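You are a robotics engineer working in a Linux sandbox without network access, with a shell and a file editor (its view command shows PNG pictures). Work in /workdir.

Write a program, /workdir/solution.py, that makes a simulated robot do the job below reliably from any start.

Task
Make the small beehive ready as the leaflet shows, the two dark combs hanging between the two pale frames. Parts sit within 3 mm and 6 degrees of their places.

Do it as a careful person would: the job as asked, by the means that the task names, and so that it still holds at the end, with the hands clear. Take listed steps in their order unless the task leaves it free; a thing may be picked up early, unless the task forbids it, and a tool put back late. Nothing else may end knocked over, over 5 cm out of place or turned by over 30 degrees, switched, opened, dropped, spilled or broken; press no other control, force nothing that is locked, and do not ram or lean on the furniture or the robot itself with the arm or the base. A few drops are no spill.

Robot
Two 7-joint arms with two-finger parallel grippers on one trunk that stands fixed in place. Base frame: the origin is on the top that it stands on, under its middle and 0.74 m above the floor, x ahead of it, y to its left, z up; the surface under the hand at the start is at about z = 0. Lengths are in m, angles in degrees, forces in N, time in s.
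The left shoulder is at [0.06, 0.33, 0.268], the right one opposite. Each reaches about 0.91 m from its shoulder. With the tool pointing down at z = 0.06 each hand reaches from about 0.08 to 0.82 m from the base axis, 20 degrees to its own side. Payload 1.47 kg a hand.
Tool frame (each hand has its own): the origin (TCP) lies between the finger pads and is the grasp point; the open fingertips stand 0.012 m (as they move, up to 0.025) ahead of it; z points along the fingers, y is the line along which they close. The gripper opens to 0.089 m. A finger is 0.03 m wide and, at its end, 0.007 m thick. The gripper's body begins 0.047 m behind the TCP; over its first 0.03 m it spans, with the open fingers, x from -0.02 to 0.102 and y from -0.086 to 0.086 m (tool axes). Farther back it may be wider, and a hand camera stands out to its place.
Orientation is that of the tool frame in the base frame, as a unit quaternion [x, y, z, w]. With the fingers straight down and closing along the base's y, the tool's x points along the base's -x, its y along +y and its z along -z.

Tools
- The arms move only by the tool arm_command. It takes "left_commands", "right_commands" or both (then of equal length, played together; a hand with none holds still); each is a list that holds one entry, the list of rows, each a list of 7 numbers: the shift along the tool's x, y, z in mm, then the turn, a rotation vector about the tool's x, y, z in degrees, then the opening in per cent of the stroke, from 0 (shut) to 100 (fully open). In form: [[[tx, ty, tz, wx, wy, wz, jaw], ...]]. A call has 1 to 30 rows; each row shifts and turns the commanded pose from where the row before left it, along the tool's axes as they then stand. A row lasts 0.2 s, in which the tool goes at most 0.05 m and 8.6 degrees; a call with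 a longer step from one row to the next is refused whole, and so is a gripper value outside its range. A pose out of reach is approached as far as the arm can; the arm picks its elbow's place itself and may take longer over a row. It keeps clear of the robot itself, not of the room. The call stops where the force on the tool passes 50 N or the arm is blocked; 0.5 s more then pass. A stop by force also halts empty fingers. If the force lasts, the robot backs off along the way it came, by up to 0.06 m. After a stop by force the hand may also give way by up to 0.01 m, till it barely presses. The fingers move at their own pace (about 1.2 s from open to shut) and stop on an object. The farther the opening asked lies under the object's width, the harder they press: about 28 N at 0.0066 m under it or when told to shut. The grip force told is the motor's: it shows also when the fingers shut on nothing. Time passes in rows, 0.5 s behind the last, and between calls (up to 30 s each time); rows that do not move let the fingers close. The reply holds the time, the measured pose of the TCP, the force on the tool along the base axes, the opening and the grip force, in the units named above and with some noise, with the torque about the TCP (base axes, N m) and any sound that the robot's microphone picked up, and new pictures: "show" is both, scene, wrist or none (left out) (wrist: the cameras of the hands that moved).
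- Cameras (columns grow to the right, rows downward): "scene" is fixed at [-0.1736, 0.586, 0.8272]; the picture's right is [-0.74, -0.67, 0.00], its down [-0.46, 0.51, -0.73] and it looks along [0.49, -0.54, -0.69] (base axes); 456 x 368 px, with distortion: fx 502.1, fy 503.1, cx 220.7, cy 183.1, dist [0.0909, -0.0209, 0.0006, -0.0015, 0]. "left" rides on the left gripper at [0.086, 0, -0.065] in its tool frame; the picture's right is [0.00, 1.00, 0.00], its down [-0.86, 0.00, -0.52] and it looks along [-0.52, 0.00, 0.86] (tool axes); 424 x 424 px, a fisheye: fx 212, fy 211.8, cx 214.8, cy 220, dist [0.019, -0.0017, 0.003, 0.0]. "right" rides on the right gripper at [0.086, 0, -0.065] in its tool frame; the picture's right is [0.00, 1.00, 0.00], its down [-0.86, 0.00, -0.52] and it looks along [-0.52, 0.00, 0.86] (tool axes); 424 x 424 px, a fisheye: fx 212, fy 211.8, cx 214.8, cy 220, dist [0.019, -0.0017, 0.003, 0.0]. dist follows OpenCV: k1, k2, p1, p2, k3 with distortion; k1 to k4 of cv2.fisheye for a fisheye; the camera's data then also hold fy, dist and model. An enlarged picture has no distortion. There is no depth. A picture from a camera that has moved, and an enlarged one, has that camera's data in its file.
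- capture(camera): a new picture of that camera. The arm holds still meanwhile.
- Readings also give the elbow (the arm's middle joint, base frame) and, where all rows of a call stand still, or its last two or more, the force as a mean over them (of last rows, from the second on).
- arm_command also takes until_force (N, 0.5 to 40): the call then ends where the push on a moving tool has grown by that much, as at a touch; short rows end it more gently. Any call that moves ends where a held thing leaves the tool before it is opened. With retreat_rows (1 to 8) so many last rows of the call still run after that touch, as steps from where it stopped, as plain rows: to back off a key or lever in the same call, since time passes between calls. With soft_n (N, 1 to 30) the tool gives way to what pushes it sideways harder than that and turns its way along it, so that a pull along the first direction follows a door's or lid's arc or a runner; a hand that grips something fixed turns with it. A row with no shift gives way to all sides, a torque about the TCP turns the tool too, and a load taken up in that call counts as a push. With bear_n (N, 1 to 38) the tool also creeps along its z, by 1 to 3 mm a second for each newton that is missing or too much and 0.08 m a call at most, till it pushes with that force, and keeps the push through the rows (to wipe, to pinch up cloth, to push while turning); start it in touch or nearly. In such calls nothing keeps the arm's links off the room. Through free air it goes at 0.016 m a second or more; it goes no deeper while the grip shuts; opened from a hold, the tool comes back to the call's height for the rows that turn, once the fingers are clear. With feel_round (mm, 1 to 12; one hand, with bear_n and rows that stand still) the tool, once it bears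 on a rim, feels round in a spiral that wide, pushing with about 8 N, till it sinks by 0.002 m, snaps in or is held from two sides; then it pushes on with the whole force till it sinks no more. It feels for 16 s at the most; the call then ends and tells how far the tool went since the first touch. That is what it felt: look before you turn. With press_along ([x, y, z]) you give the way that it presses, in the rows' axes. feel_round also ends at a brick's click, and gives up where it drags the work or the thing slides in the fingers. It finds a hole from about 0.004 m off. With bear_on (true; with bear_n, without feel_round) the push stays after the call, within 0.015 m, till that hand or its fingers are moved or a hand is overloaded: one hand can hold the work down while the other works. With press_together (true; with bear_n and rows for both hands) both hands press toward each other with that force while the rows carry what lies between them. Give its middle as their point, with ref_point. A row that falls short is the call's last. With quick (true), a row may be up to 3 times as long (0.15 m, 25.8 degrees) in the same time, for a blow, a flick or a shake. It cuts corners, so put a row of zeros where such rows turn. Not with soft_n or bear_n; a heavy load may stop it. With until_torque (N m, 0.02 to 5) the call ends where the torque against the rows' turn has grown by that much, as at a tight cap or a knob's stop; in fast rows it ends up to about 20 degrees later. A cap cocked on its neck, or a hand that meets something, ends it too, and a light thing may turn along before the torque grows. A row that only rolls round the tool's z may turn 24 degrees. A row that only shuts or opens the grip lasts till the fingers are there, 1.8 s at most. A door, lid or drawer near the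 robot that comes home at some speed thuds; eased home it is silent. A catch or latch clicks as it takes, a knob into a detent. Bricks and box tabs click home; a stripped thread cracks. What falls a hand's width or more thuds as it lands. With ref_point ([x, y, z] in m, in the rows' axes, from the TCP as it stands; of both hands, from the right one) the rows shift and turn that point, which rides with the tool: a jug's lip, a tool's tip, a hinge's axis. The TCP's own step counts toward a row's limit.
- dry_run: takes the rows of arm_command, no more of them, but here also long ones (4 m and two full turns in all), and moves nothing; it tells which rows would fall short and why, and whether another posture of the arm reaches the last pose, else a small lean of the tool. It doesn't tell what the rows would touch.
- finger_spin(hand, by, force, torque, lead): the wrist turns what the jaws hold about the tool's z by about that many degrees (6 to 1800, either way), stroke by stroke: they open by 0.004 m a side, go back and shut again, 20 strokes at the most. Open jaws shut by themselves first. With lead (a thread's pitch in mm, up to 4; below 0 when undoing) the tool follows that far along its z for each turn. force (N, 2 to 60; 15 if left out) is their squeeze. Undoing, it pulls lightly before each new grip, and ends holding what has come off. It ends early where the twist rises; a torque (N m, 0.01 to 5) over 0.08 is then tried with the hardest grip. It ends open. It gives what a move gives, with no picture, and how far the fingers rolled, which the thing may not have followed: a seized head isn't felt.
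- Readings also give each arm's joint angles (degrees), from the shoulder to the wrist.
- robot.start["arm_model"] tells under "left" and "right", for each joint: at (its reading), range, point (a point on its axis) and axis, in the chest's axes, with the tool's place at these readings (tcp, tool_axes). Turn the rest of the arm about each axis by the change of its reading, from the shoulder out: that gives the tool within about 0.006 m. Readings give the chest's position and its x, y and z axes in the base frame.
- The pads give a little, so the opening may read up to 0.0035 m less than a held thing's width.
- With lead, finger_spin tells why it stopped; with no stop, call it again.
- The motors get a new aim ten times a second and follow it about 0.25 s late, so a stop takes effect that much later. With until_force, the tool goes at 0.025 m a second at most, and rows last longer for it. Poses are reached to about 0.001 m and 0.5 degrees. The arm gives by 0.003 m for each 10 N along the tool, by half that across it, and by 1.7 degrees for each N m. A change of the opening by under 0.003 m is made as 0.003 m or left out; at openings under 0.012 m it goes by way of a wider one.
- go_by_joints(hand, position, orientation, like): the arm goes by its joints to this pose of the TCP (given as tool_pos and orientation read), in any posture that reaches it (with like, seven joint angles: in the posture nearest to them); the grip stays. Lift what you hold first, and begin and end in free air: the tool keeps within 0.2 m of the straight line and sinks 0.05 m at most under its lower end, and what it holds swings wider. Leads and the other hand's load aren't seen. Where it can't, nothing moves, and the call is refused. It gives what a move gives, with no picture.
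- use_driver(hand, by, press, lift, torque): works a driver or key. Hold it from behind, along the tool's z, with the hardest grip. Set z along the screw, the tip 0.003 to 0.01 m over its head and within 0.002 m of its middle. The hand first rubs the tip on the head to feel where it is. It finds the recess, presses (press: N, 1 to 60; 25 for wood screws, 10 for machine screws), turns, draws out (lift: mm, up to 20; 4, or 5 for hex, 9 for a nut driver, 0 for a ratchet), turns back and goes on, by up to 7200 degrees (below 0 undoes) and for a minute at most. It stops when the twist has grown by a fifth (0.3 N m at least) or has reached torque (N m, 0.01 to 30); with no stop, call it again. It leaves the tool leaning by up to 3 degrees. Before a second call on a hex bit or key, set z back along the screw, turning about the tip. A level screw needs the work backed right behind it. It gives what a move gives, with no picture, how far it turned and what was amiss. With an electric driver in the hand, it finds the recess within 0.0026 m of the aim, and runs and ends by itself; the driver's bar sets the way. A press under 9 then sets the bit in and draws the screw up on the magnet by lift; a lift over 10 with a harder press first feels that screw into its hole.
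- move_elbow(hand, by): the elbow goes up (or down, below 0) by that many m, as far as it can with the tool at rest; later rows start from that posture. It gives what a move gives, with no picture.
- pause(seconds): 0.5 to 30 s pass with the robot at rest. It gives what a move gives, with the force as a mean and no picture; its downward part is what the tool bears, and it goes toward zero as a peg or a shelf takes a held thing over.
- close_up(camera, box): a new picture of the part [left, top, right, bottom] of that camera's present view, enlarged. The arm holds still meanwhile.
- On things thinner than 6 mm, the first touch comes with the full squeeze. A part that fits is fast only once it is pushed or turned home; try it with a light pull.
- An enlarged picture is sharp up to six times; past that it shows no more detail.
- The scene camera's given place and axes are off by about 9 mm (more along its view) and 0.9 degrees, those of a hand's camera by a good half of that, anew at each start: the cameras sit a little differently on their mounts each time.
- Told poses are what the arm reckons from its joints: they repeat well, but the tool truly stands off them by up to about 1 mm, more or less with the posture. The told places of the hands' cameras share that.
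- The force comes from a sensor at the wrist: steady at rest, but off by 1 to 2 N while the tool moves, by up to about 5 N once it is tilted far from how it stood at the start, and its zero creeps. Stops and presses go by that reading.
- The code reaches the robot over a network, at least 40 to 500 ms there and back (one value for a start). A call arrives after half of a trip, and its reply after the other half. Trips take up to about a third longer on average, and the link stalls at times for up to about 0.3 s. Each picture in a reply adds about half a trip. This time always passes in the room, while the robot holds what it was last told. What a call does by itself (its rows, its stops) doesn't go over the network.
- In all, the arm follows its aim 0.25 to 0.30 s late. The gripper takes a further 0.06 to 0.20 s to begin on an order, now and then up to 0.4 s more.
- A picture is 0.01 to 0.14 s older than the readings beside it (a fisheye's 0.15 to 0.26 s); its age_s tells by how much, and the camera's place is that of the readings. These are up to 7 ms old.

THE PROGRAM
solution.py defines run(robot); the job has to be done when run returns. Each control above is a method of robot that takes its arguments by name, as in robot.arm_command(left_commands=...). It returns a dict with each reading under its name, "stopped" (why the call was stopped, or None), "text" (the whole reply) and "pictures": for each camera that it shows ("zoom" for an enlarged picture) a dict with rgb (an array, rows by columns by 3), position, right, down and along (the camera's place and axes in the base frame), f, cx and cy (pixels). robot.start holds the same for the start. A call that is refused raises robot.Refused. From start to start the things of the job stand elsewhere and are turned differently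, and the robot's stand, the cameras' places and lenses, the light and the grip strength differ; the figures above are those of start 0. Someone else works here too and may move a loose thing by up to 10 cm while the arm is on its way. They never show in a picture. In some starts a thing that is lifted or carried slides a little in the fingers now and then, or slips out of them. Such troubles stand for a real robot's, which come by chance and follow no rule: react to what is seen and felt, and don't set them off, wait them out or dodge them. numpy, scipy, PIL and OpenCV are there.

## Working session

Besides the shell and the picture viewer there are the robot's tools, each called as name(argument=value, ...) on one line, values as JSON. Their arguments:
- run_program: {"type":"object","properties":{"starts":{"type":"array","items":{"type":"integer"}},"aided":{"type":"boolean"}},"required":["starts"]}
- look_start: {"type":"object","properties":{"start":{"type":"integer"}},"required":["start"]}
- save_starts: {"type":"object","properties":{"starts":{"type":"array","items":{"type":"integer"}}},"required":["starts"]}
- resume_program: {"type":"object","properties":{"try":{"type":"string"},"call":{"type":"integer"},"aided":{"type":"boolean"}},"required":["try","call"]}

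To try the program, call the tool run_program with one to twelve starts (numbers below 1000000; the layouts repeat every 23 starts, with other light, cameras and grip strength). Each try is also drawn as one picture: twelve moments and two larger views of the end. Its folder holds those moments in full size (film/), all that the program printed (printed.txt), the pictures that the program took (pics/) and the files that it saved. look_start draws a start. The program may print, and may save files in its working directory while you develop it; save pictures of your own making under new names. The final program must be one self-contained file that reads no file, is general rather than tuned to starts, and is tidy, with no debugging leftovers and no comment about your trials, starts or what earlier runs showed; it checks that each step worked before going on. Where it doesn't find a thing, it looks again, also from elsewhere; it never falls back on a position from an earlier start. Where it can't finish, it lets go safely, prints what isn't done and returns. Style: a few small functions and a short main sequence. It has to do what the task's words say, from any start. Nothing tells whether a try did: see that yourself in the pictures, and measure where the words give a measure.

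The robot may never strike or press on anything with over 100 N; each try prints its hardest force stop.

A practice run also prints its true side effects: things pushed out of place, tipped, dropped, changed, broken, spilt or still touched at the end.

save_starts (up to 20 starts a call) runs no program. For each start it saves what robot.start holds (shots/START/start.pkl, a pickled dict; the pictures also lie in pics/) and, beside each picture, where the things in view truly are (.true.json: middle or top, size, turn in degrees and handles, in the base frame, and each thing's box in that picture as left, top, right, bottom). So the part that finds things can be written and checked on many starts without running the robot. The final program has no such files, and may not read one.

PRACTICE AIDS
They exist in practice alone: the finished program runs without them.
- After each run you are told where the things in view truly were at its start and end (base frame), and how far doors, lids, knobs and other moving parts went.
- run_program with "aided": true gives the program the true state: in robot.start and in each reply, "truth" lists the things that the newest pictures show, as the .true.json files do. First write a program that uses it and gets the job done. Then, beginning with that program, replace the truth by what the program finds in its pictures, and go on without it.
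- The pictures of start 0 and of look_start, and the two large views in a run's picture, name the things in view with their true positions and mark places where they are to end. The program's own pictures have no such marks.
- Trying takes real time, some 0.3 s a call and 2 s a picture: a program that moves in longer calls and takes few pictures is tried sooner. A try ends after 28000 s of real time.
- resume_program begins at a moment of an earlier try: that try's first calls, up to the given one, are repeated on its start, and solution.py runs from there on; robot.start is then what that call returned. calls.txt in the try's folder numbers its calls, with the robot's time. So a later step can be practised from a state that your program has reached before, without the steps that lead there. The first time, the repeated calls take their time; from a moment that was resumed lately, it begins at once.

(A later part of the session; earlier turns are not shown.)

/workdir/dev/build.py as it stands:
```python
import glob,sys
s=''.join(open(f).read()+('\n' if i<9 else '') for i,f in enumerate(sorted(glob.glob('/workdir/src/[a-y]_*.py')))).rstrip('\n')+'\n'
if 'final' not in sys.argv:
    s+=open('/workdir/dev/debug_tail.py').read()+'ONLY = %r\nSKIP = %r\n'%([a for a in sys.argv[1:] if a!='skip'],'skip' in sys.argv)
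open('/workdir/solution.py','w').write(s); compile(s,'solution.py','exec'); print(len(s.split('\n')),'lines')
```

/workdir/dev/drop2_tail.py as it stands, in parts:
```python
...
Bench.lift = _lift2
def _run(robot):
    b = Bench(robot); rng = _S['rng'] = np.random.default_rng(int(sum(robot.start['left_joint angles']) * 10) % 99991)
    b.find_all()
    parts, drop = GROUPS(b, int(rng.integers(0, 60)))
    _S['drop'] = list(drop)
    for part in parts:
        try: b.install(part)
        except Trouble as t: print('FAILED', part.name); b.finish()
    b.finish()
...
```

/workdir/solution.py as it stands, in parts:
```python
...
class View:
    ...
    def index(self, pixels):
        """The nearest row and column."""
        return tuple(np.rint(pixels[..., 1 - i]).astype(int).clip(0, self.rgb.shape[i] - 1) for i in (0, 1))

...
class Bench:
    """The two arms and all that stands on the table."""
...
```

```bash
cd /workdir/dev; python3 - <<'E'
s=open('drop2_tail.py').read()
s=s[:s.index('def _run(robot)')]+'''_run0 = _run
def _run(robot):
    _S['rng'] = np.random.default_rng(int(sum(robot.start['left_joint angles']) * 10) % 99991); _run0(robot)
_find_all = Bench.find_all
def _find_all2(b):
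    _S['drop'] = [b.parts[_S['rng'].choice([0, 1, 1, 2, 3, 4, 5, 6, 7, 8, 8, 8, 9, 10, 11, 12])]]; _find_all(b)
Bench.find_all = _find_all2
'''
open('drop3_tail.py','w').write(s)
E
python3 build.py; cat drop3_tail.py >> ../solution.py; python3 -c "compile(open('/workdir/solution.py').read(),'s','exec')"
```

```text
1806 lines
```

run_program(starts=[112,113,114,115,116,117,118,119,120,121,122,106], aided=true)

```text
start 112: the program ran to its end; ended at 1393 s after 853 calls; force stops 0; side effects: none; picture: runs/034_start112/film.png
truly, at the start (base frame, m): hive box middle [0.22, -0.161, 0.06], turned -171.0 degrees; foundation frame middle [0.303, 0.045, 0.062], turned -83.0 degrees; comb frame middle [0.294, 0.124, 0.062], turned -83.0 degrees; comb frame middle [0.308, 0.005, 0.062], turned -83.0 degrees; foundation frame middle [0.298, 0.085, 0.062], turned -83.0 degrees; queen excluder middle [0.288, 0.172, 0.061], turned -83.0 degrees; entrance slide middle [0.229, 0.199, 0.008], turned -62.0 degrees; feeder trough middle [0.47, -0.007, 0.049], turned -32.0 degrees; cork float middle [0.425, 0.126, 0.045], turned -76.0 degrees; cork float middle [0.157, 0.04, 0.045], turned 88.0 degrees; crown board middle [0.286, -0.408, 0.012], turned -86.0 degrees; queen cage middle [0.384, -0.701, 0.027], turned 141.0 degrees; feed bung middle [0.097, -0.522, 0.01], turned 66.0 degrees; hive roof middle [0.51, -0.51, 0.029], turned -97.0 degrees; frame holder middle [0.296, 0.104, 0.051], turned -83.0 degrees; cage holder middle [0.282, -0.645, 0.025], turned -90.0 degrees
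truly, at the end (base frame, m): hive box middle [0.216, -0.163, 0.06], turned -172.0 degrees; foundation frame middle [0.195, -0.181, 0.066], turned -172.0 degrees; comb frame middle [0.268, -0.172, 0.066], turned -172.0 degrees; comb frame middle [0.23, -0.176, 0.066], turned 8.0 degrees; foundation frame middle [0.302, -0.167, 0.066], turned 8.0 degrees; queen excluder middle [0.171, -0.185, 0.061], turned 8.0 degrees; entrance slide middle [0.247, -0.095, 0.042], turned -172.0 degrees; feeder trough middle [0.135, -0.187, 0.061], turned -172.0 degrees; cork float middle [0.131, -0.161, 0.061], turned 98.0 degrees; cork float middle [0.139, -0.212, 0.061], turned -83.0 degrees; hive roof middle [0.219, -0.178, 0.135], turned -172.0 degrees; cage holder middle [0.282, -0.645, 0.025], turned -90.0 degrees
float: it would not go in
float: it met something
float: the right arm can't reach there
comb: dropped on purpose

start 113: the program ran to its end; ended at 1431 s after 691 calls; force stops 0; side effects: none; picture: runs/034_start113/film.png
truly, at the start (base frame, m): hive box middle [0.343, 0.213, 0.06], turned 161.0 degrees; foundation frame middle [0.367, 0.464, 0.062], turned -86.0 degrees; comb frame middle [0.361, 0.543, 0.062], turned -86.0 degrees; comb frame middle [0.369, 0.424, 0.062], turned -86.0 degrees; foundation frame middle [0.364, 0.504, 0.062], turned -86.0 degrees; queen excluder middle [0.358, 0.591, 0.061], turned -86.0 degrees; entrance slide middle [0.511, 0.545, 0.005], turned 154.0 degrees; feeder trough middle [0.586, 0.61, 0.049], turned -94.0 degrees; cork float middle [0.252, 0.443, 0.045], turned 13.0 degrees; cork float middle [0.158, 0.529, 0.045], turned -177.0 degrees; crown board middle [0.208, -0.071, 0.012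], turned 171.0 degrees; queen cage middle [0.391, -0.307, 0.027], turned 13.0 degrees; feed bung middle [0.196, -0.322, 0.01], turned 150.0 degrees; hive roof middle [0.476, -0.09, 0.029], turned -84.0 degrees; frame holder middle [0.363, 0.524, 0.051], turned -86.0 degrees; cage holder middle [0.282, -0.245, 0.025], turned -90.0 degrees
truly, at the end (base frame, m): hive box middle [0.342, 0.213, 0.06], turned 161.0 degrees; entrance slide middle [0.401, 0.26, 0.042], turned 161.0 degrees; hive roof middle [0.337, 0.2, 0.135], turned -19.0 degrees; cherry jar middle [0.265, -0.94, 0.041], turned -10.0 degrees; boiler thermometer middle [0.39, -0.98, 0.102], turned -90.0 degrees; cherry jar middle [0.265, -1.03, 0.041], turned -50.0 degrees
comb: dropped on purpose
feed bung: it slipped out of the fingers

start 114: the program ran to its end; ended at 1151 s after 686 calls; force stops 0; side effects: none; picture: runs/034_start114/film.png
truly, at the start (base frame, m): hive box middle [0.311, 0.199, 0.06], turned -88.0 degrees; foundation frame middle [0.228, 0.454, 0.062], turned -117.0 degrees; comb frame middle [0.265, 0.526, 0.062], turned -117.0 degrees; comb frame middle [0.21, 0.419, 0.062], turned -117.0 degrees; foundation frame middle [0.247, 0.49, 0.062], turned -117.0 degrees; queen excluder middle [0.287, 0.568, 0.061], turned -117.0 degrees; entrance slide middle [0.185, 0.267, 0.005], turned 90.0 degrees; feeder trough middle [0.458, 0.456, 0.049], turned -97.0 degrees; cork float middle [0.489, 0.239, 0.045], turned -170.0 degrees; cork float middle [0.448, 0.568, 0.045], turned 162.0 degrees; crown board middle [0.192, -0.053, 0.012], turned -173.0 degrees; queen cage middle [0.374, -0.17, 0.027], turned 141.0 degrees; feed bung middle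 [0.286, -0.172, 0.01], turned 52.0 degrees; hive roof middle [0.508, -0.114, 0.029], turned 87.0 degrees; frame holder middle [0.256, 0.508, 0.051], turned -117.0 degrees
truly, at the end (base frame, m): hive box middle [0.311, 0.199, 0.06], turned -88.0 degrees; entrance slide middle [0.246, 0.236, 0.042], turned -88.0 degrees; hive roof middle [0.327, 0.2, 0.135], turned -88.0 degrees; cherry jar middle [0.265, -0.94, 0.041], turned -10.0 degrees; boiler thermometer middle [0.39, -0.98, 0.102], turned -90.0 degrees; cherry jar middle [0.265, -1.03, 0.041], turned -50.0 degrees
feeder trough: dropped on purpose

start 115: the program ran to its end; ended at 1300 s after 763 calls; force stops 0; side effects: none; picture: runs/034_start115/film.png
truly, at the start (base frame, m): hive box middle [0.341, -0.004, 0.06], turned -13.0 degrees; foundation frame middle [0.259, 0.253, 0.062], turned -96.0 degrees; comb frame middle [0.268, 0.332, 0.062], turned -96.0 degrees; comb frame middle [0.255, 0.213, 0.062], turned -96.0 degrees; foundation frame middle [0.263, 0.293, 0.062], turned -96.0 degrees; queen excluder middle [0.273, 0.38, 0.061], turned -96.0 degrees; entrance slide middle [0.29, 0.474, 0.005], turned -15.0 degrees; feeder trough middle [0.617, 0.343, 0.049], turned 99.0 degrees; cork float middle [0.119, 0.028, 0.045], turned -89.0 degrees; cork float middle [0.479, 0.329, 0.045], turned -179.0 degrees; crown board middle [0.269, -0.279, 0.012], turned -87.0 degrees; queen cage middle [0.177, -0.502, 0.027], turned -133.0 degrees; feed bung middle [0.381, -0.572, 0.01], turned 16.0 degrees; hive roof middle [0.508, -0.269, 0.029], turned 176.0 degrees; leaflet middle [0.637, 0.069, 0.133], turned -81.0 degrees; frame holder middle [0.265, 0.313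, 0.051], turned -96.0 degrees
truly, at the end (base frame, m): hive box middle [0.341, -0.004, 0.06], turned -13.0 degrees; comb frame middle [0.333, 0.014, 0.066], turned -13.0 degrees; entrance slide middle [0.287, -0.056, 0.042], turned -13.0 degrees; feeder trough middle [0.423, -0.009, 0.061], turned 166.0 degrees; crown board middle [0.345, 0.011, 0.124], turned -13.0 degrees; queen cage middle [0.315, 0.018, 0.106], turned -28.0 degrees; feed bung middle [0.424, -0.007, 0.123], turned 169.0 degrees; hive roof middle [0.344, 0.011, 0.135], turned -13.0 degrees
pale frame: dropped on purpose
crown board: it slipped out of the fingers
feed bung: it slipped out of the fingers

start 116: the program ran to its end; ended at 554 s after 241 calls; force stops 0; side effects: none; picture: runs/034_start116/film.png
truly, at the start (base frame, m): hive box middle [0.224, 0.133, 0.06], turned -180.0 degrees; foundation frame middle [0.279, 0.318, 0.062], turned -67.0 degrees; comb frame middle [0.247, 0.392, 0.062], turned -67.0 degrees; comb frame middle [0.294, 0.282, 0.062], turned -67.0 degrees; foundation frame middle [0.263, 0.355, 0.062], turned -67.0 degrees; queen excluder middle [0.228, 0.436, 0.061], turned -67.0 degrees; entrance slide middle [0.221, 0.644, 0.005], turned 157.0 degrees; feeder trough middle [0.458, 0.398, 0.049], turned 156.0 degrees; cork float middle [0.424, 0.564, 0.045], turned 80.0 degrees; cork float middle [0.466, 0.243, 0.045], turned 46.0 degrees; crown board middle [0.219, -0.115, 0.012], turned -7.0 degrees; queen cage middle [0.164, -0.283, 0.027], turned -125.0 degrees; feed bung middle [0.344, -0.356, 0.01], turned -38.0 degrees; hive roof middle [0.49, -0.089, 0.029], turned -88.0 degrees; frame holder middle [0.255,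 0.374, 0.051], turned -67.0 degrees; cage holder middle [0.282, -0.245, 0.025], turned -90.0 degrees
truly, at the end (base frame, m): hive box middle [0.224, 0.133, 0.06], turned -180.0 degrees; foundation frame middle [0.279, 0.318, 0.062], turned -67.0 degrees; comb frame middle [0.247, 0.392, 0.062], turned -67.0 degrees; comb frame middle [0.294, 0.282, 0.062], turned -67.0 degrees; foundation frame middle [0.263, 0.355, 0.062], turned -67.0 degrees; queen excluder middle [0.246, 0.119, 0.015], turned -63.0 degrees; entrance slide middle [0.221, 0.644, 0.005], turned 157.0 degrees; feeder trough middle [0.458, 0.398, 0.049], turned 156.0 degrees; cork float middle [0.424, 0.564, 0.045], turned 80.0 degrees; cork float middle [0.466, 0.243, 0.045], turned 46.0 degrees; crown board middle [0.219, -0.115, 0.012], turned -7.0 degrees; queen cage middle [0.164, -0.283, 0.027], turned -125.0 degrees; feed bung middle [0.344, -0.356, 0.01], turned -38.0 degrees; hive roof middle [0.49, -0.089, 0.029], turned -88.0 degrees; cherry jar middle [0.265, -0.94, 0.041], turned -10.0 degrees; boiler thermometer middle [0.39, -0.98, 0.102], turned -90.0 degrees
queen excluder: it met something
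queen excluder: it slipped out of the fingers
queen excluder: it is not to be seen
queen excluder: it is not to be seen
Stopped: it is not to be seen. Not done: queen excluder, feeder trough, float, float, pale frame, comb, comb, pale frame, entrance slide, crown board, feed bung, queen cage, roof

start 117: the program ran to its end; ended at 1003 s after 623 calls; force stops 0; side effects: none; picture: runs/034_start117/film.png
truly, at the start (base frame, m): hive box middle [0.322, -0.231, 0.06], turned 165.0 degrees; foundation frame middle [0.216, 0.007, 0.062], turned -93.0 degrees; comb frame middle [0.22, 0.087, 0.062], turned -93.0 degrees; comb frame middle [0.214, -0.033, 0.062], turned -93.0 degrees; foundation frame middle [0.218, 0.047, 0.062], turned -93.0 degrees; queen excluder middle [0.222, 0.135, 0.061], turned -93.0 degrees; entrance slide middle [0.441, 0.139, 0.005], turned 64.0 degrees; feeder trough middle [0.421, 0.021, 0.049], turned -159.0 degrees; cork float middle [0.524, 0.146, 0.045], turned -60.0 degrees; cork float middle [0.3, 0.274, 0.045], turned 153.0 degrees; crown board middle [0.12, -0.53, 0.012], turned -19.0 degrees; queen cage middle [0.291, -0.841, 0.027], turned -139.0 degrees; feed bung middle [0.08, -0.672, 0.01], turned -72.0 degrees; hive roof middle [0.432, -0.654, 0.029], turned -112.0 degrees; leaflet middle [0.596, -0.22, 0.133], turned -94.0 degrees; frame holder middle [0.219, 0.067, 0.051], turned -93.0 degrees
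truly, at the end (base frame, m): hive box middle [0.319, -0.231, 0.06], turned 165.0 degrees; foundation frame middle [0.397, -0.269, 0.066], turned -15.0 degrees; comb frame middle [0.327, -0.249, 0.066], turned 164.0 degrees; comb frame middle [0.363, -0.259, 0.066], turned 165.0 degrees; foundation frame middle [0.294, -0.24, 0.066], turned 165.0 degrees; queen excluder middle [0.269, -0.234, 0.061], turned -15.0 degrees; entrance slide middle [0.375, -0.181, 0.042], turned 165.0 degrees; feeder trough middle [0.237, -0.224, 0.061], turned -15.0 degrees; cork float middle [0.231, -0.249, 0.061], turned 165.0 degrees; cork float middle [0.244, -0.2, 0.061], turned -16.0 degrees; crown board middle [0.316, -0.247, 0.124], turned 165.0 degrees; feed bung middle [0.237, -0.225, 0.123], turned -90.0 degrees; hive roof middle [0.315, -0.245, 0.135], turned -15.0 degrees; cage holder middle [0.232, -0.695, 0.025], turned -90.0 degrees
float: dropped on purpose

start 118: the program ran to its end; ended at 1073 s after 635 calls; force stops 0; side effects: none; picture: runs/034_start118/film.png
truly, at the start (base frame, m): hive box middle [0.331, -0.246, 0.06], turned -15.0 degrees; foundation frame middle [0.229, -0.024, 0.062], turned -72.0 degrees; comb frame middle [0.204, 0.052, 0.062], turned -72.0 degrees; comb frame middle [0.241, -0.062, 0.062], turned -72.0 degrees; foundation frame middle [0.216, 0.014, 0.062], turned -72.0 degrees; queen excluder middle [0.19, 0.098, 0.061], turned -72.0 degrees; entrance slide middle [0.45, 0.036, 0.005], turned 93.0 degrees; feeder trough middle [0.403, 0.304, 0.049], turned -73.0 degrees; cork float middle [0.402, -0.063, 0.045], turned -23.0 degrees; cork float middle [0.393, 0.109, 0.045], turned -54.0 degrees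; crown board middle [0.183, -0.473, 0.012], turned -176.0 degrees; queen cage middle [0.201, -0.591, 0.027], turned -139.0 degrees; feed bung middle [0.274, -0.743, 0.01], turned 105.0 degrees; hive roof middle [0.512, -0.576, 0.029], turned -97.0 degrees; frame holder middle [0.21, 0.033, 0.051], turned -72.0 degrees; leaflet middle [0.661, -0.141, 0.133], turned -91.0 degrees
truly, at the end (base frame, m): hive box middle [0.331, -0.245, 0.06], turned -15.0 degrees; foundation frame middle [0.252, -0.208, 0.066], turned 165.0 degrees; comb frame middle [0.287, -0.219, 0.066], turned -15.0 degrees; comb frame middle [0.322, -0.228, 0.066], turned -15.0 degrees; foundation frame middle [0.356, -0.238, 0.066], turned -15.0 degrees; queen excluder middle [0.38, -0.243, 0.061], turned -15.0 degrees; entrance slide middle [0.275, -0.296, 0.042], turned -16.0 degrees; feeder trough middle [0.412, -0.253, 0.061], turned 165.0 degrees; cork float middle [0.406, -0.279, 0.061], turned -106.0 degrees; cork float middle [0.419, -0.23, 0.061], turned -105.0 degrees; crown board middle [0.335, -0.232, 0.124], turned -15.0 degrees; queen cage middle [0.306, -0.224, 0.106], turned -65.0 degrees; hive roof middle [0.334, -0.231, 0.135], turned -15.0 degrees; cage holder middle [0.282, -0.645, 0.025], turned -90.0 degrees
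entrance slide: dropped on purpose

start 119: the program ran to its end; ended at 1200 s after 675 calls; force stops 0; side effects: none; picture: runs/034_start119/film.png
truly, at the start (base frame, m): hive box middle [0.276, 0.152, 0.06], turned -94.0 degrees; foundation frame middle [0.234, 0.372, 0.062], turned -102.0 degrees; comb frame middle [0.251, 0.451, 0.062], turned -102.0 degrees; comb frame middle [0.226, 0.333, 0.062], turned -102.0 degrees; foundation frame middle [0.243, 0.411, 0.062], turned -102.0 degrees; queen excluder middle [0.26, 0.498, 0.061], turned -102.0 degrees; entrance slide middle [0.368, 0.374, 0.005], turned -62.0 degrees; feeder trough middle [0.327, 0.651, 0.049], turned -79.0 degrees; cork float middle [0.455, 0.128, 0.045], turned 20.0 degrees; cork float middle [0.511, 0.504, 0.045], turned 10.0 degrees; crown board middle [0.146, -0.117, 0.012], turned -82.0 degrees; queen cage middle [0.435, -0.328, 0.027], turned -106.0 degrees; feed bung middle [0.31, -0.421, 0.01], turned 58.0 degrees; hive roof middle [0.396, -0.155, 0.029], turned -87.0 degrees; leaflet middle [0.641, 0.219, 0.133], turned -83.0 degrees
truly, at the end (base frame, m): hive box middle [0.277, 0.149, 0.06], turned -94.0 degrees; entrance slide middle [0.216, 0.193, 0.042], turned -94.0 degrees; hive roof middle [0.292, 0.148, 0.135], turned 86.0 degrees; cherry jar middle [0.215, -0.99, 0.041], turned -10.0 degrees; boiler thermometer middle [0.34, -1.03, 0.102], turned -90.0 degrees
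comb: it slipped out of the fingers
entrance slide: dropped on purpose

start 120: the program ran to its end; ended at 1272 s after 742 calls; force stops 0; side effects: none; picture: runs/034_start120/film.png
truly, at the start (base frame, m): hive box middle [0.349, -0.192, 0.06], turned 91.0 degrees; foundation frame middle [0.294, 0.038, 0.062], turned -86.0 degrees; comb frame middle [0.288, 0.118, 0.062], turned -86.0 degrees; comb frame middle [0.297, -0.001, 0.062], turned -86.0 degrees; foundation frame middle [0.291, 0.078, 0.062], turned -86.0 degrees; queen excluder middle [0.284, 0.166, 0.061], turned -86.0 degrees; entrance slide middle [0.489, 0.157, 0.005], turned -71.0 degrees; feeder trough middle [0.415, 0.001, 0.049], turned -9.0 degrees; cork float middle [0.104, -0.042, 0.045], turned 49.0 degrees; cork float middle [0.382, 0.313, 0.045], turned -97.0 degrees; crown board middle [0.273, -0.48, 0.012], turned -88.0 degrees; queen cage middle [0.32, -0.682, 0.035], turned 169.0 degrees; feed bung middle [0.151, -0.472, 0.01], turned 8.0 degrees; hive roof middle [0.448, -0.58, 0.029], turned -88.0 degrees; leaflet middle [0.615, -0.161, 0.133], turned -78.0 degrees; frame holder middle [0.289, 0.098, 0.051], turned -86.0 degrees
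truly, at the end (base frame, m): hive box middle [0.349, -0.192, 0.06], turned 91.0 degrees; foundation frame middle [0.335, -0.277, 0.066], turned 90.0 degrees; comb frame middle [0.335, -0.241, 0.066], turned 90.0 degrees; comb frame middle [0.334, -0.204, 0.066], turned 91.0 degrees; foundation frame middle [0.333, -0.169, 0.066], turned 91.0 degrees; queen excluder middle [0.334, -0.145, 0.061], turned 91.0 degrees; entrance slide middle [0.413, -0.231, 0.042], turned 91.0 degrees; feeder trough middle [0.334, -0.111, 0.061], turned -90.0 degrees; cork float middle [0.361, -0.111, 0.061], turned 91.0 degrees; cork float middle [0.309, -0.11, 0.061], turned 1.0 degrees; crown board middle [0.334, -0.192, 0.124], turned 90.0 degrees; feed bung middle [0.334, -0.11, 0.123], turned -81.0 degrees; hive roof middle [0.332, -0.192, 0.135], turned -89.0 degrees; cage holder middle [0.268, -0.673, 0.025], turned -82.0 degrees
queen excluder: it met something
queen excluder: it met something
feeder trough: dropped on purpose
pale frame: it slipped out of the fingers

start 121: the program ran to its end; ended at 1222 s after 696 calls; force stops 0; side effects: none; picture: runs/034_start121/film.png
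truly, at the start (base frame, m): hive box middle [0.217, 0.088, 0.06], turned -103.0 degrees; foundation frame middle [0.291, 0.305, 0.062], turned -92.0 degrees; comb frame middle [0.294, 0.385, 0.062], turned -92.0 degrees; comb frame middle [0.29, 0.265, 0.062], turned -92.0 degrees; foundation frame middle [0.292, 0.345, 0.062], turned -92.0 degrees; queen excluder middle [0.295, 0.433, 0.061], turned -92.0 degrees; entrance slide middle [0.183, 0.403, 0.005], turned 57.0 degrees; feeder trough middle [0.209, 0.593, 0.049], turned 175.0 degrees; cork float middle [0.418, 0.119, 0.045], turned -27.0 degrees; cork float middle [0.35, 0.534, 0.045], turned -101.0 degrees; crown board middle [0.291, -0.19, 0.012], turned -91.0 degrees; queen cage middle [0.266, -0.419, 0.027], turned -60.0 degrees; feed bung middle [0.113, -0.133, 0.01], turned 141.0 degrees; hive roof middle [0.453, -0.215, 0.029], turned 90.0 degrees; leaflet middle [0.665, 0.117, 0.133], turned -91.0 degrees; frame holder middle [0.293, 0.365, 0.051], turned -92.0 degrees
truly, at the end (base frame, m): hive box middle [0.217, 0.088, 0.06], turned -104.0 degrees; comb frame middle [0.242, 0.133, 0.066], turned 76.0 degrees; foundation frame middle [0.251, 0.167, 0.066], turned -104.0 degrees; entrance slide middle [0.165, 0.143, 0.042], turned -104.0 degrees; feeder trough middle [0.212, 0.006, 0.061], turned 76.0 degrees; cork float middle [0.186, 0.012, 0.061], turned -103.0 degrees; crown board middle [0.231, 0.085, 0.124], turned -104.0 degrees; feed bung middle [0.211, 0.006, 0.123], turned 127.0 degrees; hive roof middle [0.232, 0.087, 0.135], turned -104.0 degrees; cherry jar middle [0.265, -1.04, 0.041], turned -10.0 degrees
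comb: dropped on purpose

start 122: the program ran to its end; ended at 1683 s after 804 calls; force stops 0; side effects: none; picture: runs/034_start122/film.png
truly, at the start (base frame, m): hive box middle [0.314, 0.2, 0.06], turned -164.0 degrees; foundation frame middle [0.28, 0.42, 0.062], turned -90.0 degrees; comb frame middle [0.28, 0.5, 0.062], turned -90.0 degrees; comb frame middle [0.28, 0.38, 0.062], turned -90.0 degrees; foundation frame middle [0.28, 0.46, 0.062], turned -90.0 degrees; queen excluder middle [0.28, 0.548, 0.061], turned -90.0 degrees; entrance slide middle [0.174, 0.472, 0.005], turned -176.0 degrees; feeder trough middle [0.412, 0.416, 0.049], turned -11.0 degrees; cork float middle [0.484, 0.596, 0.045], turned 93.0 degrees; cork float middle [0.502, 0.367, 0.045], turned -124.0 degrees; crown board middle [0.271, -0.065, 0.012], turned -91.0 degrees; queen cage middle [0.054, 0.079, 0.027], turned -138.0 degrees; feed bung middle [0.365, -0.347, 0.01], turned -174.0 degrees; hive roof middle [0.47, -0.11, 0.029], turned -103.0 degrees; frame holder middle [0.28, 0.48, 0.051], turned -90.0 degrees; cage holder middle [0.282, -0.245, 0.025], turned -90.0 degrees
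truly, at the end (base frame, m): hive box middle [0.312, 0.199, 0.06], turned -164.0 degrees; entrance slide middle [0.333, 0.271, 0.042], turned -164.0 degrees; hive roof middle [0.315, 0.183, 0.135], turned 15.0 degrees; cherry jar middle [0.265, -0.94, 0.041], turned -10.0 degrees; boiler thermometer middle [0.39, -0.98, 0.102], turned -90.0 degrees; cherry jar middle [0.265, -1.03, 0.041], turned -50.0 degrees
comb: dropped on purpose
comb: it slipped out of the fingers
entrance slide: no arm can take it

start 106: the program did not end by itself; ended at 100 s after 60 calls; force stops 0; side effects: none; picture: runs/034_start106/film.png
truly, at the start (base frame, m): hive box middle [0.298, 0.058, 0.06], turned -176.0 degrees; foundation frame middle [0.263, 0.336, 0.062], turned -114.0 degrees; comb frame middle [0.296, 0.409, 0.062], turned -114.0 degrees; comb frame middle [0.247, 0.299, 0.062], turned -114.0 degrees; foundation frame middle [0.28, 0.372, 0.062], turned -114.0 degrees; queen excluder middle [0.316, 0.452, 0.061], turned -114.0 degrees; entrance slide middle [0.474, 0.471, 0.005], turned -54.0 degrees; feeder trough middle [0.47, 0.314, 0.049], turned 129.0 degrees; cork float middle [0.492, 0.412, 0.045], turned 9.0 degrees; cork float middle [0.328, 0.618, 0.045], turned 97.0 degrees; crown board middle [0.17, -0.15, 0.012], turned -4.0 degrees; queen cage middle [0.479, -0.398, 0.027], turned 30.0 degrees; feed bung middle [0.292, -0.257, 0.018], turned -17.0 degrees; hive roof middle [0.498, -0.194, 0.029], turned -89.0 degrees; frame holder middle [0.288, 0.39, 0.051], turned -114.0 degrees; leaflet middle [0.655, 0.192, 0.133], turned -93.0 degrees
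truly, at the end (base frame, m): hive box middle [0.298, 0.058, 0.06], turned -176.0 degrees; foundation frame middle [0.263, 0.336, 0.062], turned -114.0 degrees; comb frame middle [0.296, 0.409, 0.062], turned -114.0 degrees; comb frame middle [0.247, 0.299, 0.062], turned -114.0 degrees; foundation frame middle [0.28, 0.372, 0.062], turned -114.0 degrees; queen excluder middle [0.316, 0.452, 0.061], turned -114.0 degrees; entrance slide middle [0.474, 0.471, 0.005], turned -54.0 degrees; feeder trough middle [0.47, 0.314, 0.049], turned 129.0 degrees; cork float middle [0.492, 0.412, 0.045], turned 9.0 degrees; cork float middle [0.328, 0.618, 0.045], turned 97.0 degrees; crown board middle [0.17, -0.15, 0.012], turned -4.0 degrees; queen cage middle [0.479, -0.398, 0.027], turned 30.0 degrees; feed bung middle [0.292, -0.257, 0.018], turned -17.0 degrees; hive roof middle [0.498, -0.194, 0.029], turned -89.0 degrees; leaflet middle [0.655, 0.192, 0.133], turned -93.0 degrees; frame holder middle [0.288, 0.39, 0.051], turned -114.0 degrees
```

```bash
cd /workdir/dev; cat ../runs/034_start106/printed.txt; tail -3 ../runs/034_start106/calls.txt | cut -c1-200; python3 ev.py 34 112 116 120 122 113 115 119| cut -c1-230
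```

```text
58 98.7 s go_by_joints
59 99.8 s pause
60 99.8 s close_up
--- 112 end 1393
  395 float SLIP float by [ 1.9 -1. 1.1] tilt 2 dyaw 10 z 131
  436 float SLIP float by [ 4.9 -0.9 1.2] tilt 6 dyaw 13 z 132
  439 float TROUBLE it would not go in
  514 float TROUBLE it met something
  572 float SLIP float by [0.6 1.9 3. ] tilt 8 dyaw 15 z 343
  572 float TROUBLE the right arm can't reach there
  582 float -- put_aside right
  779 comb DROP comb [285. 94. 199.] [ -7. -24. -0.]
  782 comb TROUBLE dropped on purpose
  831 comb hunt fit#524 comb [109, 114, 108, 113, 107] near [265. 22. 59.] score 2.55 (array([ 283., -151., 127.]), 'tilt 96') true ([0.304, 0.051, 0.111], 40)
  877 comb hunt fit#529 comb [115, 116, 117] near [ 283. -151. 127.] score 1.79 (array([ 247., -151., 155.]), 'tilt 95') true ([0.23, -0.175, 0.066], 0)
  920 comb hunt fit#534 comb [118, 119, 120] near [265. 22. 90.] score 3.67 (array([305., 51., 110.]), 'tilt 40') true ([0.304, 0.051, 0.111], 40)
 1037 slide -- hand_over entrance slide right pinch(w50 c34) left grasp(w14 c10)
 1037 slide -- pick right entrance slide pinch(w50 c34)
--- 116 end 554
  172 excluder TROUBLE it met something
  236 excluder SLIP queen excluder by [ 2.2 -0.3 3.5] tilt 13 dyaw 0 z 288
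  240 excluder SLIP queen excluder by [ 17.2 -15.9 123.4] tilt 2 dyaw 0 z 79
  240 excluder TROUBLE it slipped out of the fingers
  296 excluder unt fit#141 queen excluder [36, 41, 34, 35, 40] near [187. 128. 65.] score 1.72 (array([-12., 166., 77.]), 'tilt 69') true ([0.246, 0.119, 0.015], 90)
  341 excluder hunt fit#146 queen excluder [42, 43, 44] near [187. 128. 90.] score 2.56 (array([209., 157., 63.]), 'tilt 167') true ([0.246, 0.119, 0.015], 90)
  374 excluder hunt fit#151 queen excluder [45, 46, 47] near [-12. 166. 77.] score 2.36 (array([-64., 150., 55.]), 'tilt 81') true ([0.246, 0.119, 0.015], 90)
  374 excluder TROUBLE it is not to be seen
  446 excluder unt fit#196 queen excluder [52, 57, 51, 50, 56] near [187. 128. 65.] score 2.17 (array([-34., 198., 59.]), 'tilt 73') true ([0.246, 0.119, 0.015], 90)
  491 excluder hunt fit#201 queen excluder [58, 59, 60] near [187. 128. 90.] score 2.73 (array([211., 119., 69.]), 'tilt 83') true ([0.246, 0.119, 0.015], 90)
  526 excluder hunt fit#206 queen excluder [61, 62, 63] near [-34. 198. 59.] score 1.49 (array([-80., 129., 48.]), 'tilt 82') true ([0.246, 0.119, 0.015], 90)
  526 excluder TROUBLE it is not to be seen
--- 120 end 1272
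  161 excluder TROUBLE it met something
  349 trough DROP feeder trough [414. 1. 196.] [ 0. 0. 12.]
  352 trough TROUBLE dropped on purpose
  405 trough hunt fit#230 feeder trough [54, 59, 60, 55, 58] near [414. 1. 70.] score 4.35 (array([412., 0., 47.]), 'tilt 0') true ([0.413, 0.0, 0.049], 0)
  450 trough hunt fit#235 feeder trough [61, 62, 63] near [412. 0. 47.] score 4.75 (array([412., 0., 48.]), 'tilt 0') true ([0.413, 0.0, 0.049], 0)
  810 frame SLIP pale frame by [-0.9 0.5 18.4] tilt 0 dyaw -1 z 66
  810 frame  r ar 2 [ 336.4 -276.6 141.1 0.7 -0.5 179.9] gap 0.0 F [ 0.2 -0.3 -0.3] STOP row 2 (right hand): the held thing left the tool
  810 frame TROUBLE it slipped out of the fingers
  860 frame t#515 pale frame [120, 118, 119, 117, 116] near [ 334. -276. 25.] score 2.43 (array([ 340., -269., 127.]), 'tilt 34') true ([0.335, -0.277, 0.066], 0)
  905 frame hunt fit#520 pale frame [121, 122, 123] near [ 340. -269. 127.] score 2.68 (array([ 333., -279., 72.]), 'tilt 5') true ([0.335, -0.277, 0.066], 0)
  941 frame hunt fit#525 pale frame [124, 125, 126] near [ 334. -276. 83.] score 3.28 (array([ 334., -278., 67.]), 'tilt 2') true ([0.335, -0.277, 0.066], 0)
  941 slide -- hand_over entrance slide left side(w50 c0) right grasp(w14 c0)
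--- 122 end 1683
  186 excluder SLIP queen excluder by [0.1 0.1 3. ] tilt 1 dyaw 0 z 64
  389 frame SLIP pale frame by [1.1 0.9 1.9] tilt 0 dyaw 0 z 209
  441 comb SLIP comb by [-0.2 -0.6 5. ] tilt 0 dyaw 0 z 173
  441 comb DROP comb [279. 499. 178.] [ 0. 0. 12.]
  444 comb TROUBLE dropped on purpose
  500 comb hunt fit#258 comb [55, 56, 57, 59, 58] near [279. 500. 64.] score 3.57 (array([280., 500., 62.]), 'tilt 0') true ([0.279, 0.499, 0.062], 0)
  544 comb hunt fit#263 comb [65, 66, 67] near [280. 500. 62.] score 3.63 (array([279., 499., 62.]), 'tilt 0') true ([0.279, 0.499, 0.062], 0)
  577 comb hunt fit#268 comb [68, 69, 70] near [279. 500. 90.] score 3.25 (array([281., 492., 65.]), 'tilt 12') true ([0.279, 0.499, 0.062], 0)
  667 comb  l ar 7 [281.3 380.4 139.3 -0. 0.2 179.9] gap 0.0 F [-0.5 -0.2 -0.3] STOP row 7 (left hand): the held thing left the tool
  667 comb TROUBLE it slipped out of the fingers
  722 comb hunt fit#347 comb [80, 81, 82, 84, 89] near [281. 380. 26.] score 3.94 (array([280., 374., 62.]), 'tilt 2') true ([0.28, 0.373, 0.062], 0)
  766 comb hunt fit#352 comb [90, 91, 92] near [280. 374. 62.] score 4.43 (array([280., 373., 62.]), 'tilt 1') true ([0.28, 0.373, 0.062], 0)
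  900 slide -- push entrance slide
  957 MOVED entrance slide [-1. 10.  0.] 0 since 900
  967 slide hunt fit#439 entrance slide [108, 109, 110] near [173. 484. 4.] score 5.94 (array([173., 482., 5.]), 'tilt 71') true ([0.173, 0.482, 0.005], 71)
  967 slide -- push entrance slide
 1028 MOVED entrance slide [0. 9. 0.] 0 since 967
 1037 slide hunt fit#444 entrance slide [111, 112, 113] near [173. 493. 5.] score 5.96 (array([173., 491., 4.]), 'tilt 71') true ([0.173, 0.491, 0.005], 71)
 1037 slide -- relay entrance slide
 1128 MOVED entrance slide [ 347. -311.    0.] -180 since 1082
 1138 slide hunt fit#458 entrance slide [116, 117, 118] near [520. 179. 4.] score 5.99 (array([520., 180., 5.]), 'tilt 71') true ([0.52, 0.18, 0.005], 71)
 1138 slide TROUBLE no arm can take it
 1218 slide nt fit#487 entrance slide [122, 121, 127, 123, 128] near [520. 180. 2.] score 5.14 (array([519., 180., 6.]), 'tilt 69') true ([0.52, 0.18, 0.005], 71)
 1263 slide hunt fit#492 entrance slide [129, 130, 131] near [520. 180. 5.] score 5.96 (array([520., 180., 5.]), 'tilt 71') true ([0.52, 0.18, 0.005], 71)
 1263 slide -- hand_over entrance slide right side(w50 c36) left grasp(w14 c20)
 1647 roof SLIP roof by [0.2 0.8 4.4] tilt 0 dyaw -0 z 180
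--- 113 end 1431
  482 comb DROP comb [361. 528. 198.] [ -1. -25. -0.]
  487 comb TROUBLE dropped on purpose
  546 comb hunt fit#258 comb [57, 56, 55, 59, 58] near [357. 454. 60.] score 3.82 (array([361., 506., 150.]), 'tilt 0') true ([0.369, 0.424, 0.062], 0)
  590 comb hunt fit#263 comb [65, 66, 67] near [361. 506. 150.] score 3.90 (array([360., 507., 150.]), 'tilt 0') true ([0.36, 0.507, 0.15], 0)
  638 comb SLIP comb by [-0. -0.7 3.1] tilt 1 dyaw 0 z 208
  768 frame SLIP pale frame by [-1. 0.6 1.9] tilt 1 dyaw 0 z 86
  787 slide -- relay entrance slide
  840 slide SLIP entrance slide by [-1.1 1.3 1.6] tilt 69 dyaw 0 z 6
  849 MOVED entrance slide [-200. -484.    0.] -180 since 812
  859 slide hunt fit#388 entrance slide [91, 92, 93] near [310. 60. 9.] score 5.50 (array([311., 60., 5.]), 'tilt 70') true ([0.311, 0.061, 0.005], 71)
  859 slide -- hand_over entrance slide right pinch(w50 c56) left grasp(w14 c0)
  859 slide -- pick right entrance slide pinch(w50 c56)
 1096 bung SLIP feed bung by [ 50. -14.3 94.3] tilt 0 dyaw 1 z 10
 1096 bung  r ar 11 [ 199.4 -321.3 144.4 0.2 23.4 -179.9] gap 0.0 F [ 1.2 -0.1 -0.4] STOP row 8 (right hand): the held thing left the tool
 1096 bung TROUBLE it slipped out of the fingers
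 1108 MOVED feed bung [ 8. 15.  0.] -41 since 1084
 1160 bung t fit#501 feed bung [118, 120, 122, 119, 117] near [ 196. -321. 35.] score 6.28 (array([ 205., -307., 12.]), 'tilt 6') true ([0.204, -0.307, 0.01], 0)
 1206 bung hunt fit#506 feed bung [123, 124, 125] near [ 205. -307. 12.] score 6.41 (array([ 203., -307., 10.]), 'tilt 0') true ([0.204, -0.307, 0.01], 0)
 1251 bung SLIP feed bung by [-1. 0.3 3.4] tilt 0 dyaw 3 z 173
 1396 roof SLIP roof by [0.6 0.1 2.9] tilt 0 dyaw -0 z 192
--- 115 end 1300
  521 frame DROP pale frame [283. 219. 198.] [ 6. -24. -0.]
  524 frame TROUBLE dropped on purpose
  572 frame hunt fit#328 pale frame [73, 72, 78, 71, 77] near [302. 148. 59.] score 4.37 (array([255., 200., 110.]), 'tilt 44') true ([0.255, 0.198, 0.11], 44)
  617 frame hunt fit#333 pale frame [79, 80, 81] near [255. 200. 110.] score 4.29 (array([255., 200., 110.]), 'tilt 44') true ([0.255, 0.198, 0.11], 44)
  617 frame -- hand_over pale frame left pinch(w16 c43) right grasp(w18 c0)
  617 frame -- pick left pale frame pinch(w16 c43)
  722 slide -- hand_over entrance slide left side(w50 c0) right grasp(w14 c0)
  851 board SLIP crown board by [-17.8 20.7 110.1] tilt 0 dyaw 2 z 12
  851 board  l ar 11 [ 270.5 -295.8 144.4 2.5 0. 179.9] gap 0.0 F [-0.3 0.3 -0.1] STOP row 8 (left hand): the held thing left the tool
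  851 board TROUBLE it slipped out of the fingers
  861 MOVED crown board [-16. -21.   0.] 2 since 841
  901 board  fit#463 crown board [111, 113, 109, 110, 108] near [ 270. -279. 37.] score 5.71 (array([ 253., -299., 12.]), 'tilt 1') true ([0.253, -0.3, 0.012], 0)
  946 board hunt fit#468 crown board [114, 115, 116] near [ 252. -299. 11.] score 5.79 (array([ 253., -300., 11.]), 'tilt 0') true ([0.253, -0.3, 0.012], 0)
 1044 bung SLIP feed bung by [ 7.7 22.7 161.5] tilt 0 dyaw 7 z 10
 1044 bung .5 -401.9 194.8 -40.4 -0.1 179.7] gap 0.0 F [ 0.3 2.3 -0.3] [-15 -4 6 127 0 57 31] STOP stopped (right hand): the held thing left the tool heard: thud
 1044 bung TROUBLE it slipped out of the fingers
 1054 MOVED feed bung [101. 146.   0.] 101 since 1030
 1091 bung  fit#531 feed bung [133, 132, 131, 134, 135] near [ 491. -402. 52.] score 5.21 (array([ 482., -426., 11.]), 'tilt 11') true ([0.482, -0.426, 0.01], 0)
 1132 bung hunt fit#536 feed bung [136, 137, 138] near [ 481. -426. 11.] score 6.62 (array([ 481., -426., 10.]), 'tilt 1') true ([0.482, -0.426, 0.01], 0)
 1267 roof SLIP roof by [-0.1 -0.8 7.1] tilt 0 dyaw 0 z 178
 1270 roof SLIP roof by [0.1 1.3 2.4] tilt 0 dyaw 0 z 186
--- 119 end 1199
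  421 comb SLIP comb by [-11.3 15.3 138.5] tilt 5 dyaw 4 z 73
  421 comb  l go 0 [ 302.5 174.8 264.5 -3.1 -0.3 -179.8] gap 0.0 F [ 0.2 0.7 -0.2] [ 32 -38 0 144 0 74 30] STOP stopped (left hand): the held thing left the tool
  421 comb TROUBLE it slipped out of the fingers
  473 comb hunt fit#258 comb [59, 58, 57, 64, 63] near [303. 175. 63.] score 2.22 (array([299., 218., 104.]), 'tilt 89') true ([0.292, 0.164, 0.073], 0)
  517 comb hunt fit#263 comb [65, 66, 67] near [299. 218. 104.] score 3.94 (array([293., 163., 74.]), 'tilt 1') true ([0.292, 0.164, 0.073], 0)
  694 slide -- hand_over entrance slide left pinch(w50 c40) right grasp(w14 c50)
  694 slide -- pick left entrance slide pinch(w50 c40)
  728 slide DROP entrance slide [369. 374. 149.] [ 0. 0. 12.]
  732 slide TROUBLE dropped on purpose
  739 MOVED entrance slide [14. 26.  0.] -22 since 716
  780 slide hunt fit#408 entrance slide [93, 92, 91, 95, 94] near [369. 374. 55.] score 6.17 (array([382., 400., 3.]), 'tilt 70') true ([0.382, 0.4, 0.005], 71)
  824 slide hunt fit#413 entrance slide [101, 102, 103] near [382. 400. 2.] score 5.22 (array([382., 400., 4.]), 'tilt 70') true ([0.382, 0.4, 0.005], 71)
  824 slide -- hand_over entrance slide left pinch(w50 c35) right grasp(w14 c50)
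  824 slide -- pick left entrance slide pinch(w50 c35)
  878 slide SLIP entrance slide by [ 3. -0. 2.5] tilt 27 dyaw -0 z 255
  978 board SLIP crown board by [ 0.1 -0.7 3.4] tilt 0 dyaw -0 z 176
 1131 MOVED hive box [ 1. -3.  0.] 0 since 1102
```

```bash
cd /workdir/dev; awk '$1>148 && $1<242' ../runs/034_start116/log.txt | grep -v -E "^ *[0-9.]+ +[lr] go .* (399|400)\.[0-9] " | grep -v -E "fit#[0-9]+ " | cut -c1-190 | head -70
```

```text
 148.3 fit#33* queen excluder [19] share 0.75 d [ 0.2 -0.1  0.1  0.1  0.1  0. ] at [228.5 436.5  11.7 -66.9   0.   -0. ] 
 148.3 fit#35* queen excluder [19] share 0.75 d [ 0.3 -0.1  0.1  0.1  0.1 -0. ] at [228.6 436.6  11.8 -66.9   0.    0. ] 
 148.3 fit#37* queen excluder [18, 19] share 0.75 d [ 0.1  0.1  0.2 -0.  -0.1 -0.1] at [228.6 436.6  11.9 -66.9  -0.    0. ] 
 148.3 fit#39* queen excluder [18, 19] share 0.75 d [ 0.1  0.1  0.2 -0.  -0.1 -0.1] at [228.6 436.6  11.9 -66.9  -0.    0. ] 
 150.1     l ar 1  [237.8 440.4 135.9  23.4  12.  179.9] gap 13.9 F [ 0.   0.1 -0.2]  
 152.5     l ar 8 4 [232.8 437.9 112.6  23.4  12.  179.9] gap 13.9 F [ 0.  -0.1  0. ]  
 154.0     l ar 1  [232.7 438.1 113.   23.4  11.9 179.9] gap 5.0 F [0.2 0.3 0.1]  
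 156.2     l ar 7  [232.9 438.4 137.3  23.4  11.9 179.9] gap 5.0 F [-0.1  0.2 -0.7]  
 158.9     l ar 10  [233.2 438.  256.9  23.4  11.9 179.9] gap 5.0 F [ 0.1  0.1 -0.7]  
 161.8     l go 0  [186.2 124.5 268.2 -89.6  11.6 180. ] gap 5.0 F [ 0.2 -0.2 -0.5] [ 62 -38   1 142  -4  87 -26] 
 163.0 fit#41* hive [20] share 0.79 d [ 0.7 -1.1  0.6  0.   0.  -0.2] at [ 224.8  118.3   -0.1 -179.6    0.     0. ] 
 163.0 fit#43* hive [20] share 0.79 d [ 0.8 -1.1  0.6  0.   0.  -0.2] at [ 224.8  118.3   -0.1 -179.6    0.     0. ] 
 164.7     l ar 1  [176.1 114.9 255.8 -89.5  11.9 180. ] gap 5.0 F [ 0.1 -0.2 -0.5]  
 165.9 fit#45* hive [21] share 0.77 d [ 0.   0.1 -0.1  0.   0.   0. ] at [ 224.9  118.4   -0.2 -179.6    0.     0. ] 
 165.9 fit#47* hive [21] share 0.77 d [ 0.   0.1 -0.1  0.   0.   0. ] at [ 224.9  118.4   -0.2 -179.6    0.     0. ] 
 165.9 fit#49* queen excluder [20, 21] share 0.52 d [-0.5  0.1 -0.5 -0.2 -0.   0.2] at [ 176.6  119.6  153.9 -179.3    0.2   -0.1] 
 165.9 fit#51* queen excluder [20, 21] share 0.61 d [ -2.1   0.1 -10.1   0.1  -6.3   0.3] at [ 176.   127.4  145.  -179.2   -0.1   -6.3] 
 168.1     l ar 2  [ 176.8  117.5  255.9  -89.7    5.6 -179.7] gap 5.0 F [ 0.   0.  -0.6]  
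 169.0     l ar 1  [ 176.9  119.   256.8  -89.8    5.6 -179.9] gap 5.0 F [ 0.2 -0.1 -0.6]  
 171.7     l ar 8 5 [ 177.   119.4  222.3  -89.7    5.6 -179.7] gap 5.0 F [0.4 0.8 0.6]  STOP row 8 (left hand): touch
 171.7 TROUBLE it met something
 173.6     l ar 6  [ 176.6  119.8  246.5  -89.7    5.6 -179.7] gap 5.0 F [ 0.   0.  -0.7]  
 174.9     l ar 2  [ 176.3  119.7  266.2  -89.7    5.6 -179.7] gap 5.0 F [ 0.2  0.1 -0.7]  
 178.0     l go 0  [361.3 349.8 339.2 -44.8   2.6 179.1] gap 5.0 F [ 0.1 -0.1 -0.7] [ -3 -32   0 128  -1  87 -48] 
 196.4     l go 0  [200.7 130.3 400.    0.    0.  179.9] gap 5.0 F [ 0.   0.1 -0.6] [ 53 -43   1 124   1  98  54] 
 200.6     l go 0  [410.2 406.6 422.4   0.    0.  179.9] gap 5.0 F [ 0.1 -0.1 -0.7] [-12 -20   0 105   0  95 -12] 
 223.9     r go 0  [ 409.4 -405.4  421.7    0.1    0.   180. ] gap 88.8 F [-0.1 -0.3  0.6] [-12 -20   0 105   0  95 -12] 
 226.3 fit#53* hive [26, 31, 25, 24] share 0.66 d [-0.5  0.9  0.   0.   0.   0.1] at [ 224.4  119.3   -0.2 -179.4    0.     0. ] 
 226.3 fit#55* hive [26, 31, 25, 24] share 0.66 d [-0.6  0.9 -0.1  0.   0.   0.1] at [ 224.3  119.3   -0.2 -179.4    0.     0. ] 
 226.3 fit#57* roof [30, 25, 31, 29] share 0.71 d [-0.2  0.   0.   0.   0.  -0. ] at [489.8 -86.9  -0.5  92.5   0.    0. ] 
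 226.3 fit#59* roof [30, 25, 31, 29] share 0.71 d [-0.2  0.   0.1  0.   0.  -0. ] at [489.8 -86.9  -0.4  92.5   0.    0. ] 
 226.3 fit#61* crown board [31, 26, 30, 25] share 0.81 d [0.  0.2 0.3 0.  0.  0. ] at [ 218.9 -114.5    0.4   -6.7    0.     0. ] 
 226.3 fit#63* crown board [31, 26, 30, 25] share 0.82 d [0.  0.2 0.3 0.  0.  0. ] at [ 218.9 -114.5    0.5   -6.7    0.     0. ] 
 226.3 fit#65* feeder trough [24, 23, 25, 26] share 0.68 d [-0.5  0.4 -0.4  0.   0.  -0.3] at [457.7 398.7   1.1 156.3   0.    0. ] 
 226.3 fit#67* feeder trough [24, 23, 25, 26] share 0.68 d [-0.5  0.4 -0.7  0.   0.  -0.3] at [457.7 398.7   0.8 156.2   0.    0. ] 
 226.3 fit#69* entrance slide [22, 23, 24, 26] share 0.67 d [-0.3 -0.2  0.1  0.  -0.  -0.1] at [208.7 616.1   2.6 157.1   0.   71. ] 
 226.3 fit#71* entrance slide [22, 23, 24, 26] share 0.66 d [-0.4 -0.2  0.1  0.   0.  -0.6] at [208.3 616.3   2.6 156.6  -0.   71. ] 
 226.3 fit#73* queen cage [31, 29, 30, 27] share 0.67 d [-0.  -0.3 -0.3  0.   0.   0. ] at [ 164.9 -282.4   -0.1    1.3    0.     0. ] 
 226.3 fit#75* queen cage [31, 29, 30, 27] share 0.68 d [-0.1 -0.4 -0.5  0.   0.   0.1] at [ 164.8 -282.5   -0.3    1.4    0.     0. ] 
 226.3 fit#77* float [24, 25, 26, 30] share 0.79 d [-0.4  0.1  0.2  0.   0.   0.1] at [465.8 243.6  -0.6  44.2   0.    0. ] 
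 226.3 fit#79* float [24, 25, 26, 30] share 0.79 d [-0.5  0.   0.3  0.   0.   1. ] at [465.7 243.6  -0.5  45.1   0.    0. ] 
 226.3 fit#81* float [23, 22, 24, 26] share 0.76 d [-0.3  0.4  0.1  0.   0.  -0.1] at [423.5 565.   -0.4  80.5   0.    0. ] 
 226.3 fit#83* float [23, 22, 24, 26] share 0.76 d [-0.4  0.5  0.1  0.   0.  -0.4] at [423.5 565.   -0.4  80.3   0.    0. ] 
 226.3 fit#85* feed bung [29, 31, 28, 30] share 0.77 d [ 0.5 -0.3 -0.1  0.   0.  -0. ] at [ 344.8 -354.3    0.5    1.     0.     0. ] 
 226.3 fit#87* feed bung [29, 31, 28, 30] share 0.77 d [ 0.6 -0.4 -0.2  0.   0.  -0.1] at [ 344.8 -354.4    0.5    0.9    0.     0. ] 
 226.3 fit#89* cage stand [31, 29, 30, 26] share 0.68 d [-0.5  0.2  0.1  0.   0.  -0. ] at [ 284.9 -243.9   -0.2  -89.9    0.     0. ] 
 226.3 fit#91* cage stand [31, 29, 30, 26] share 0.67 d [-0.7  0.1 -0.1  0.   0.  -0.2] at [ 284.8 -243.9   -0.4  -90.     0.     0. ] 
 226.3 fit#93* stocked holder [26, 24, 22, 23] share 0.68 d [0.  0.2 0.4 0.  0.  0.1] at [254.9 374.5   0.4 -66.7   0.    0. ] 
 226.3 fit#95* stocked holder [26, 24, 22, 23] share 0.68 d [0.  0.2 0.4 0.  0.  0.1] at [254.9 374.5   0.4 -66.7   0.    0. ] 
 236.5 SLIP queen excluder by [ 2.2 -0.3  3.5] tilt 13 dyaw 0 z 288
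 236.5     l go 0  [409.9 393.1 362.3 -45.5   1.  177.3] gap 3.6 F [ 0.1  0.2 -0.6] [ -4 -21  -5 115  -1  88 -54] 
 238.6     l go 0  [ 186.7  128.6  278.4  -89.5    5.5 -179.7] gap 3.6 F [ 0.5  0.2 -0.4] [ 60 -45   1 145  -2  85 -29] 
 239.9 SLIP queen excluder by [ 17.2 -15.9 123.4] tilt 2 dyaw 0 z 79
 239.9 TROUBLE it slipped out of the fingers
 241.6     l ar 1  [ 187.1  128.6  278.3  -89.5    5.5 -179.7] gap 5.9 F [ 0.3  0.1 -0.1]  
```

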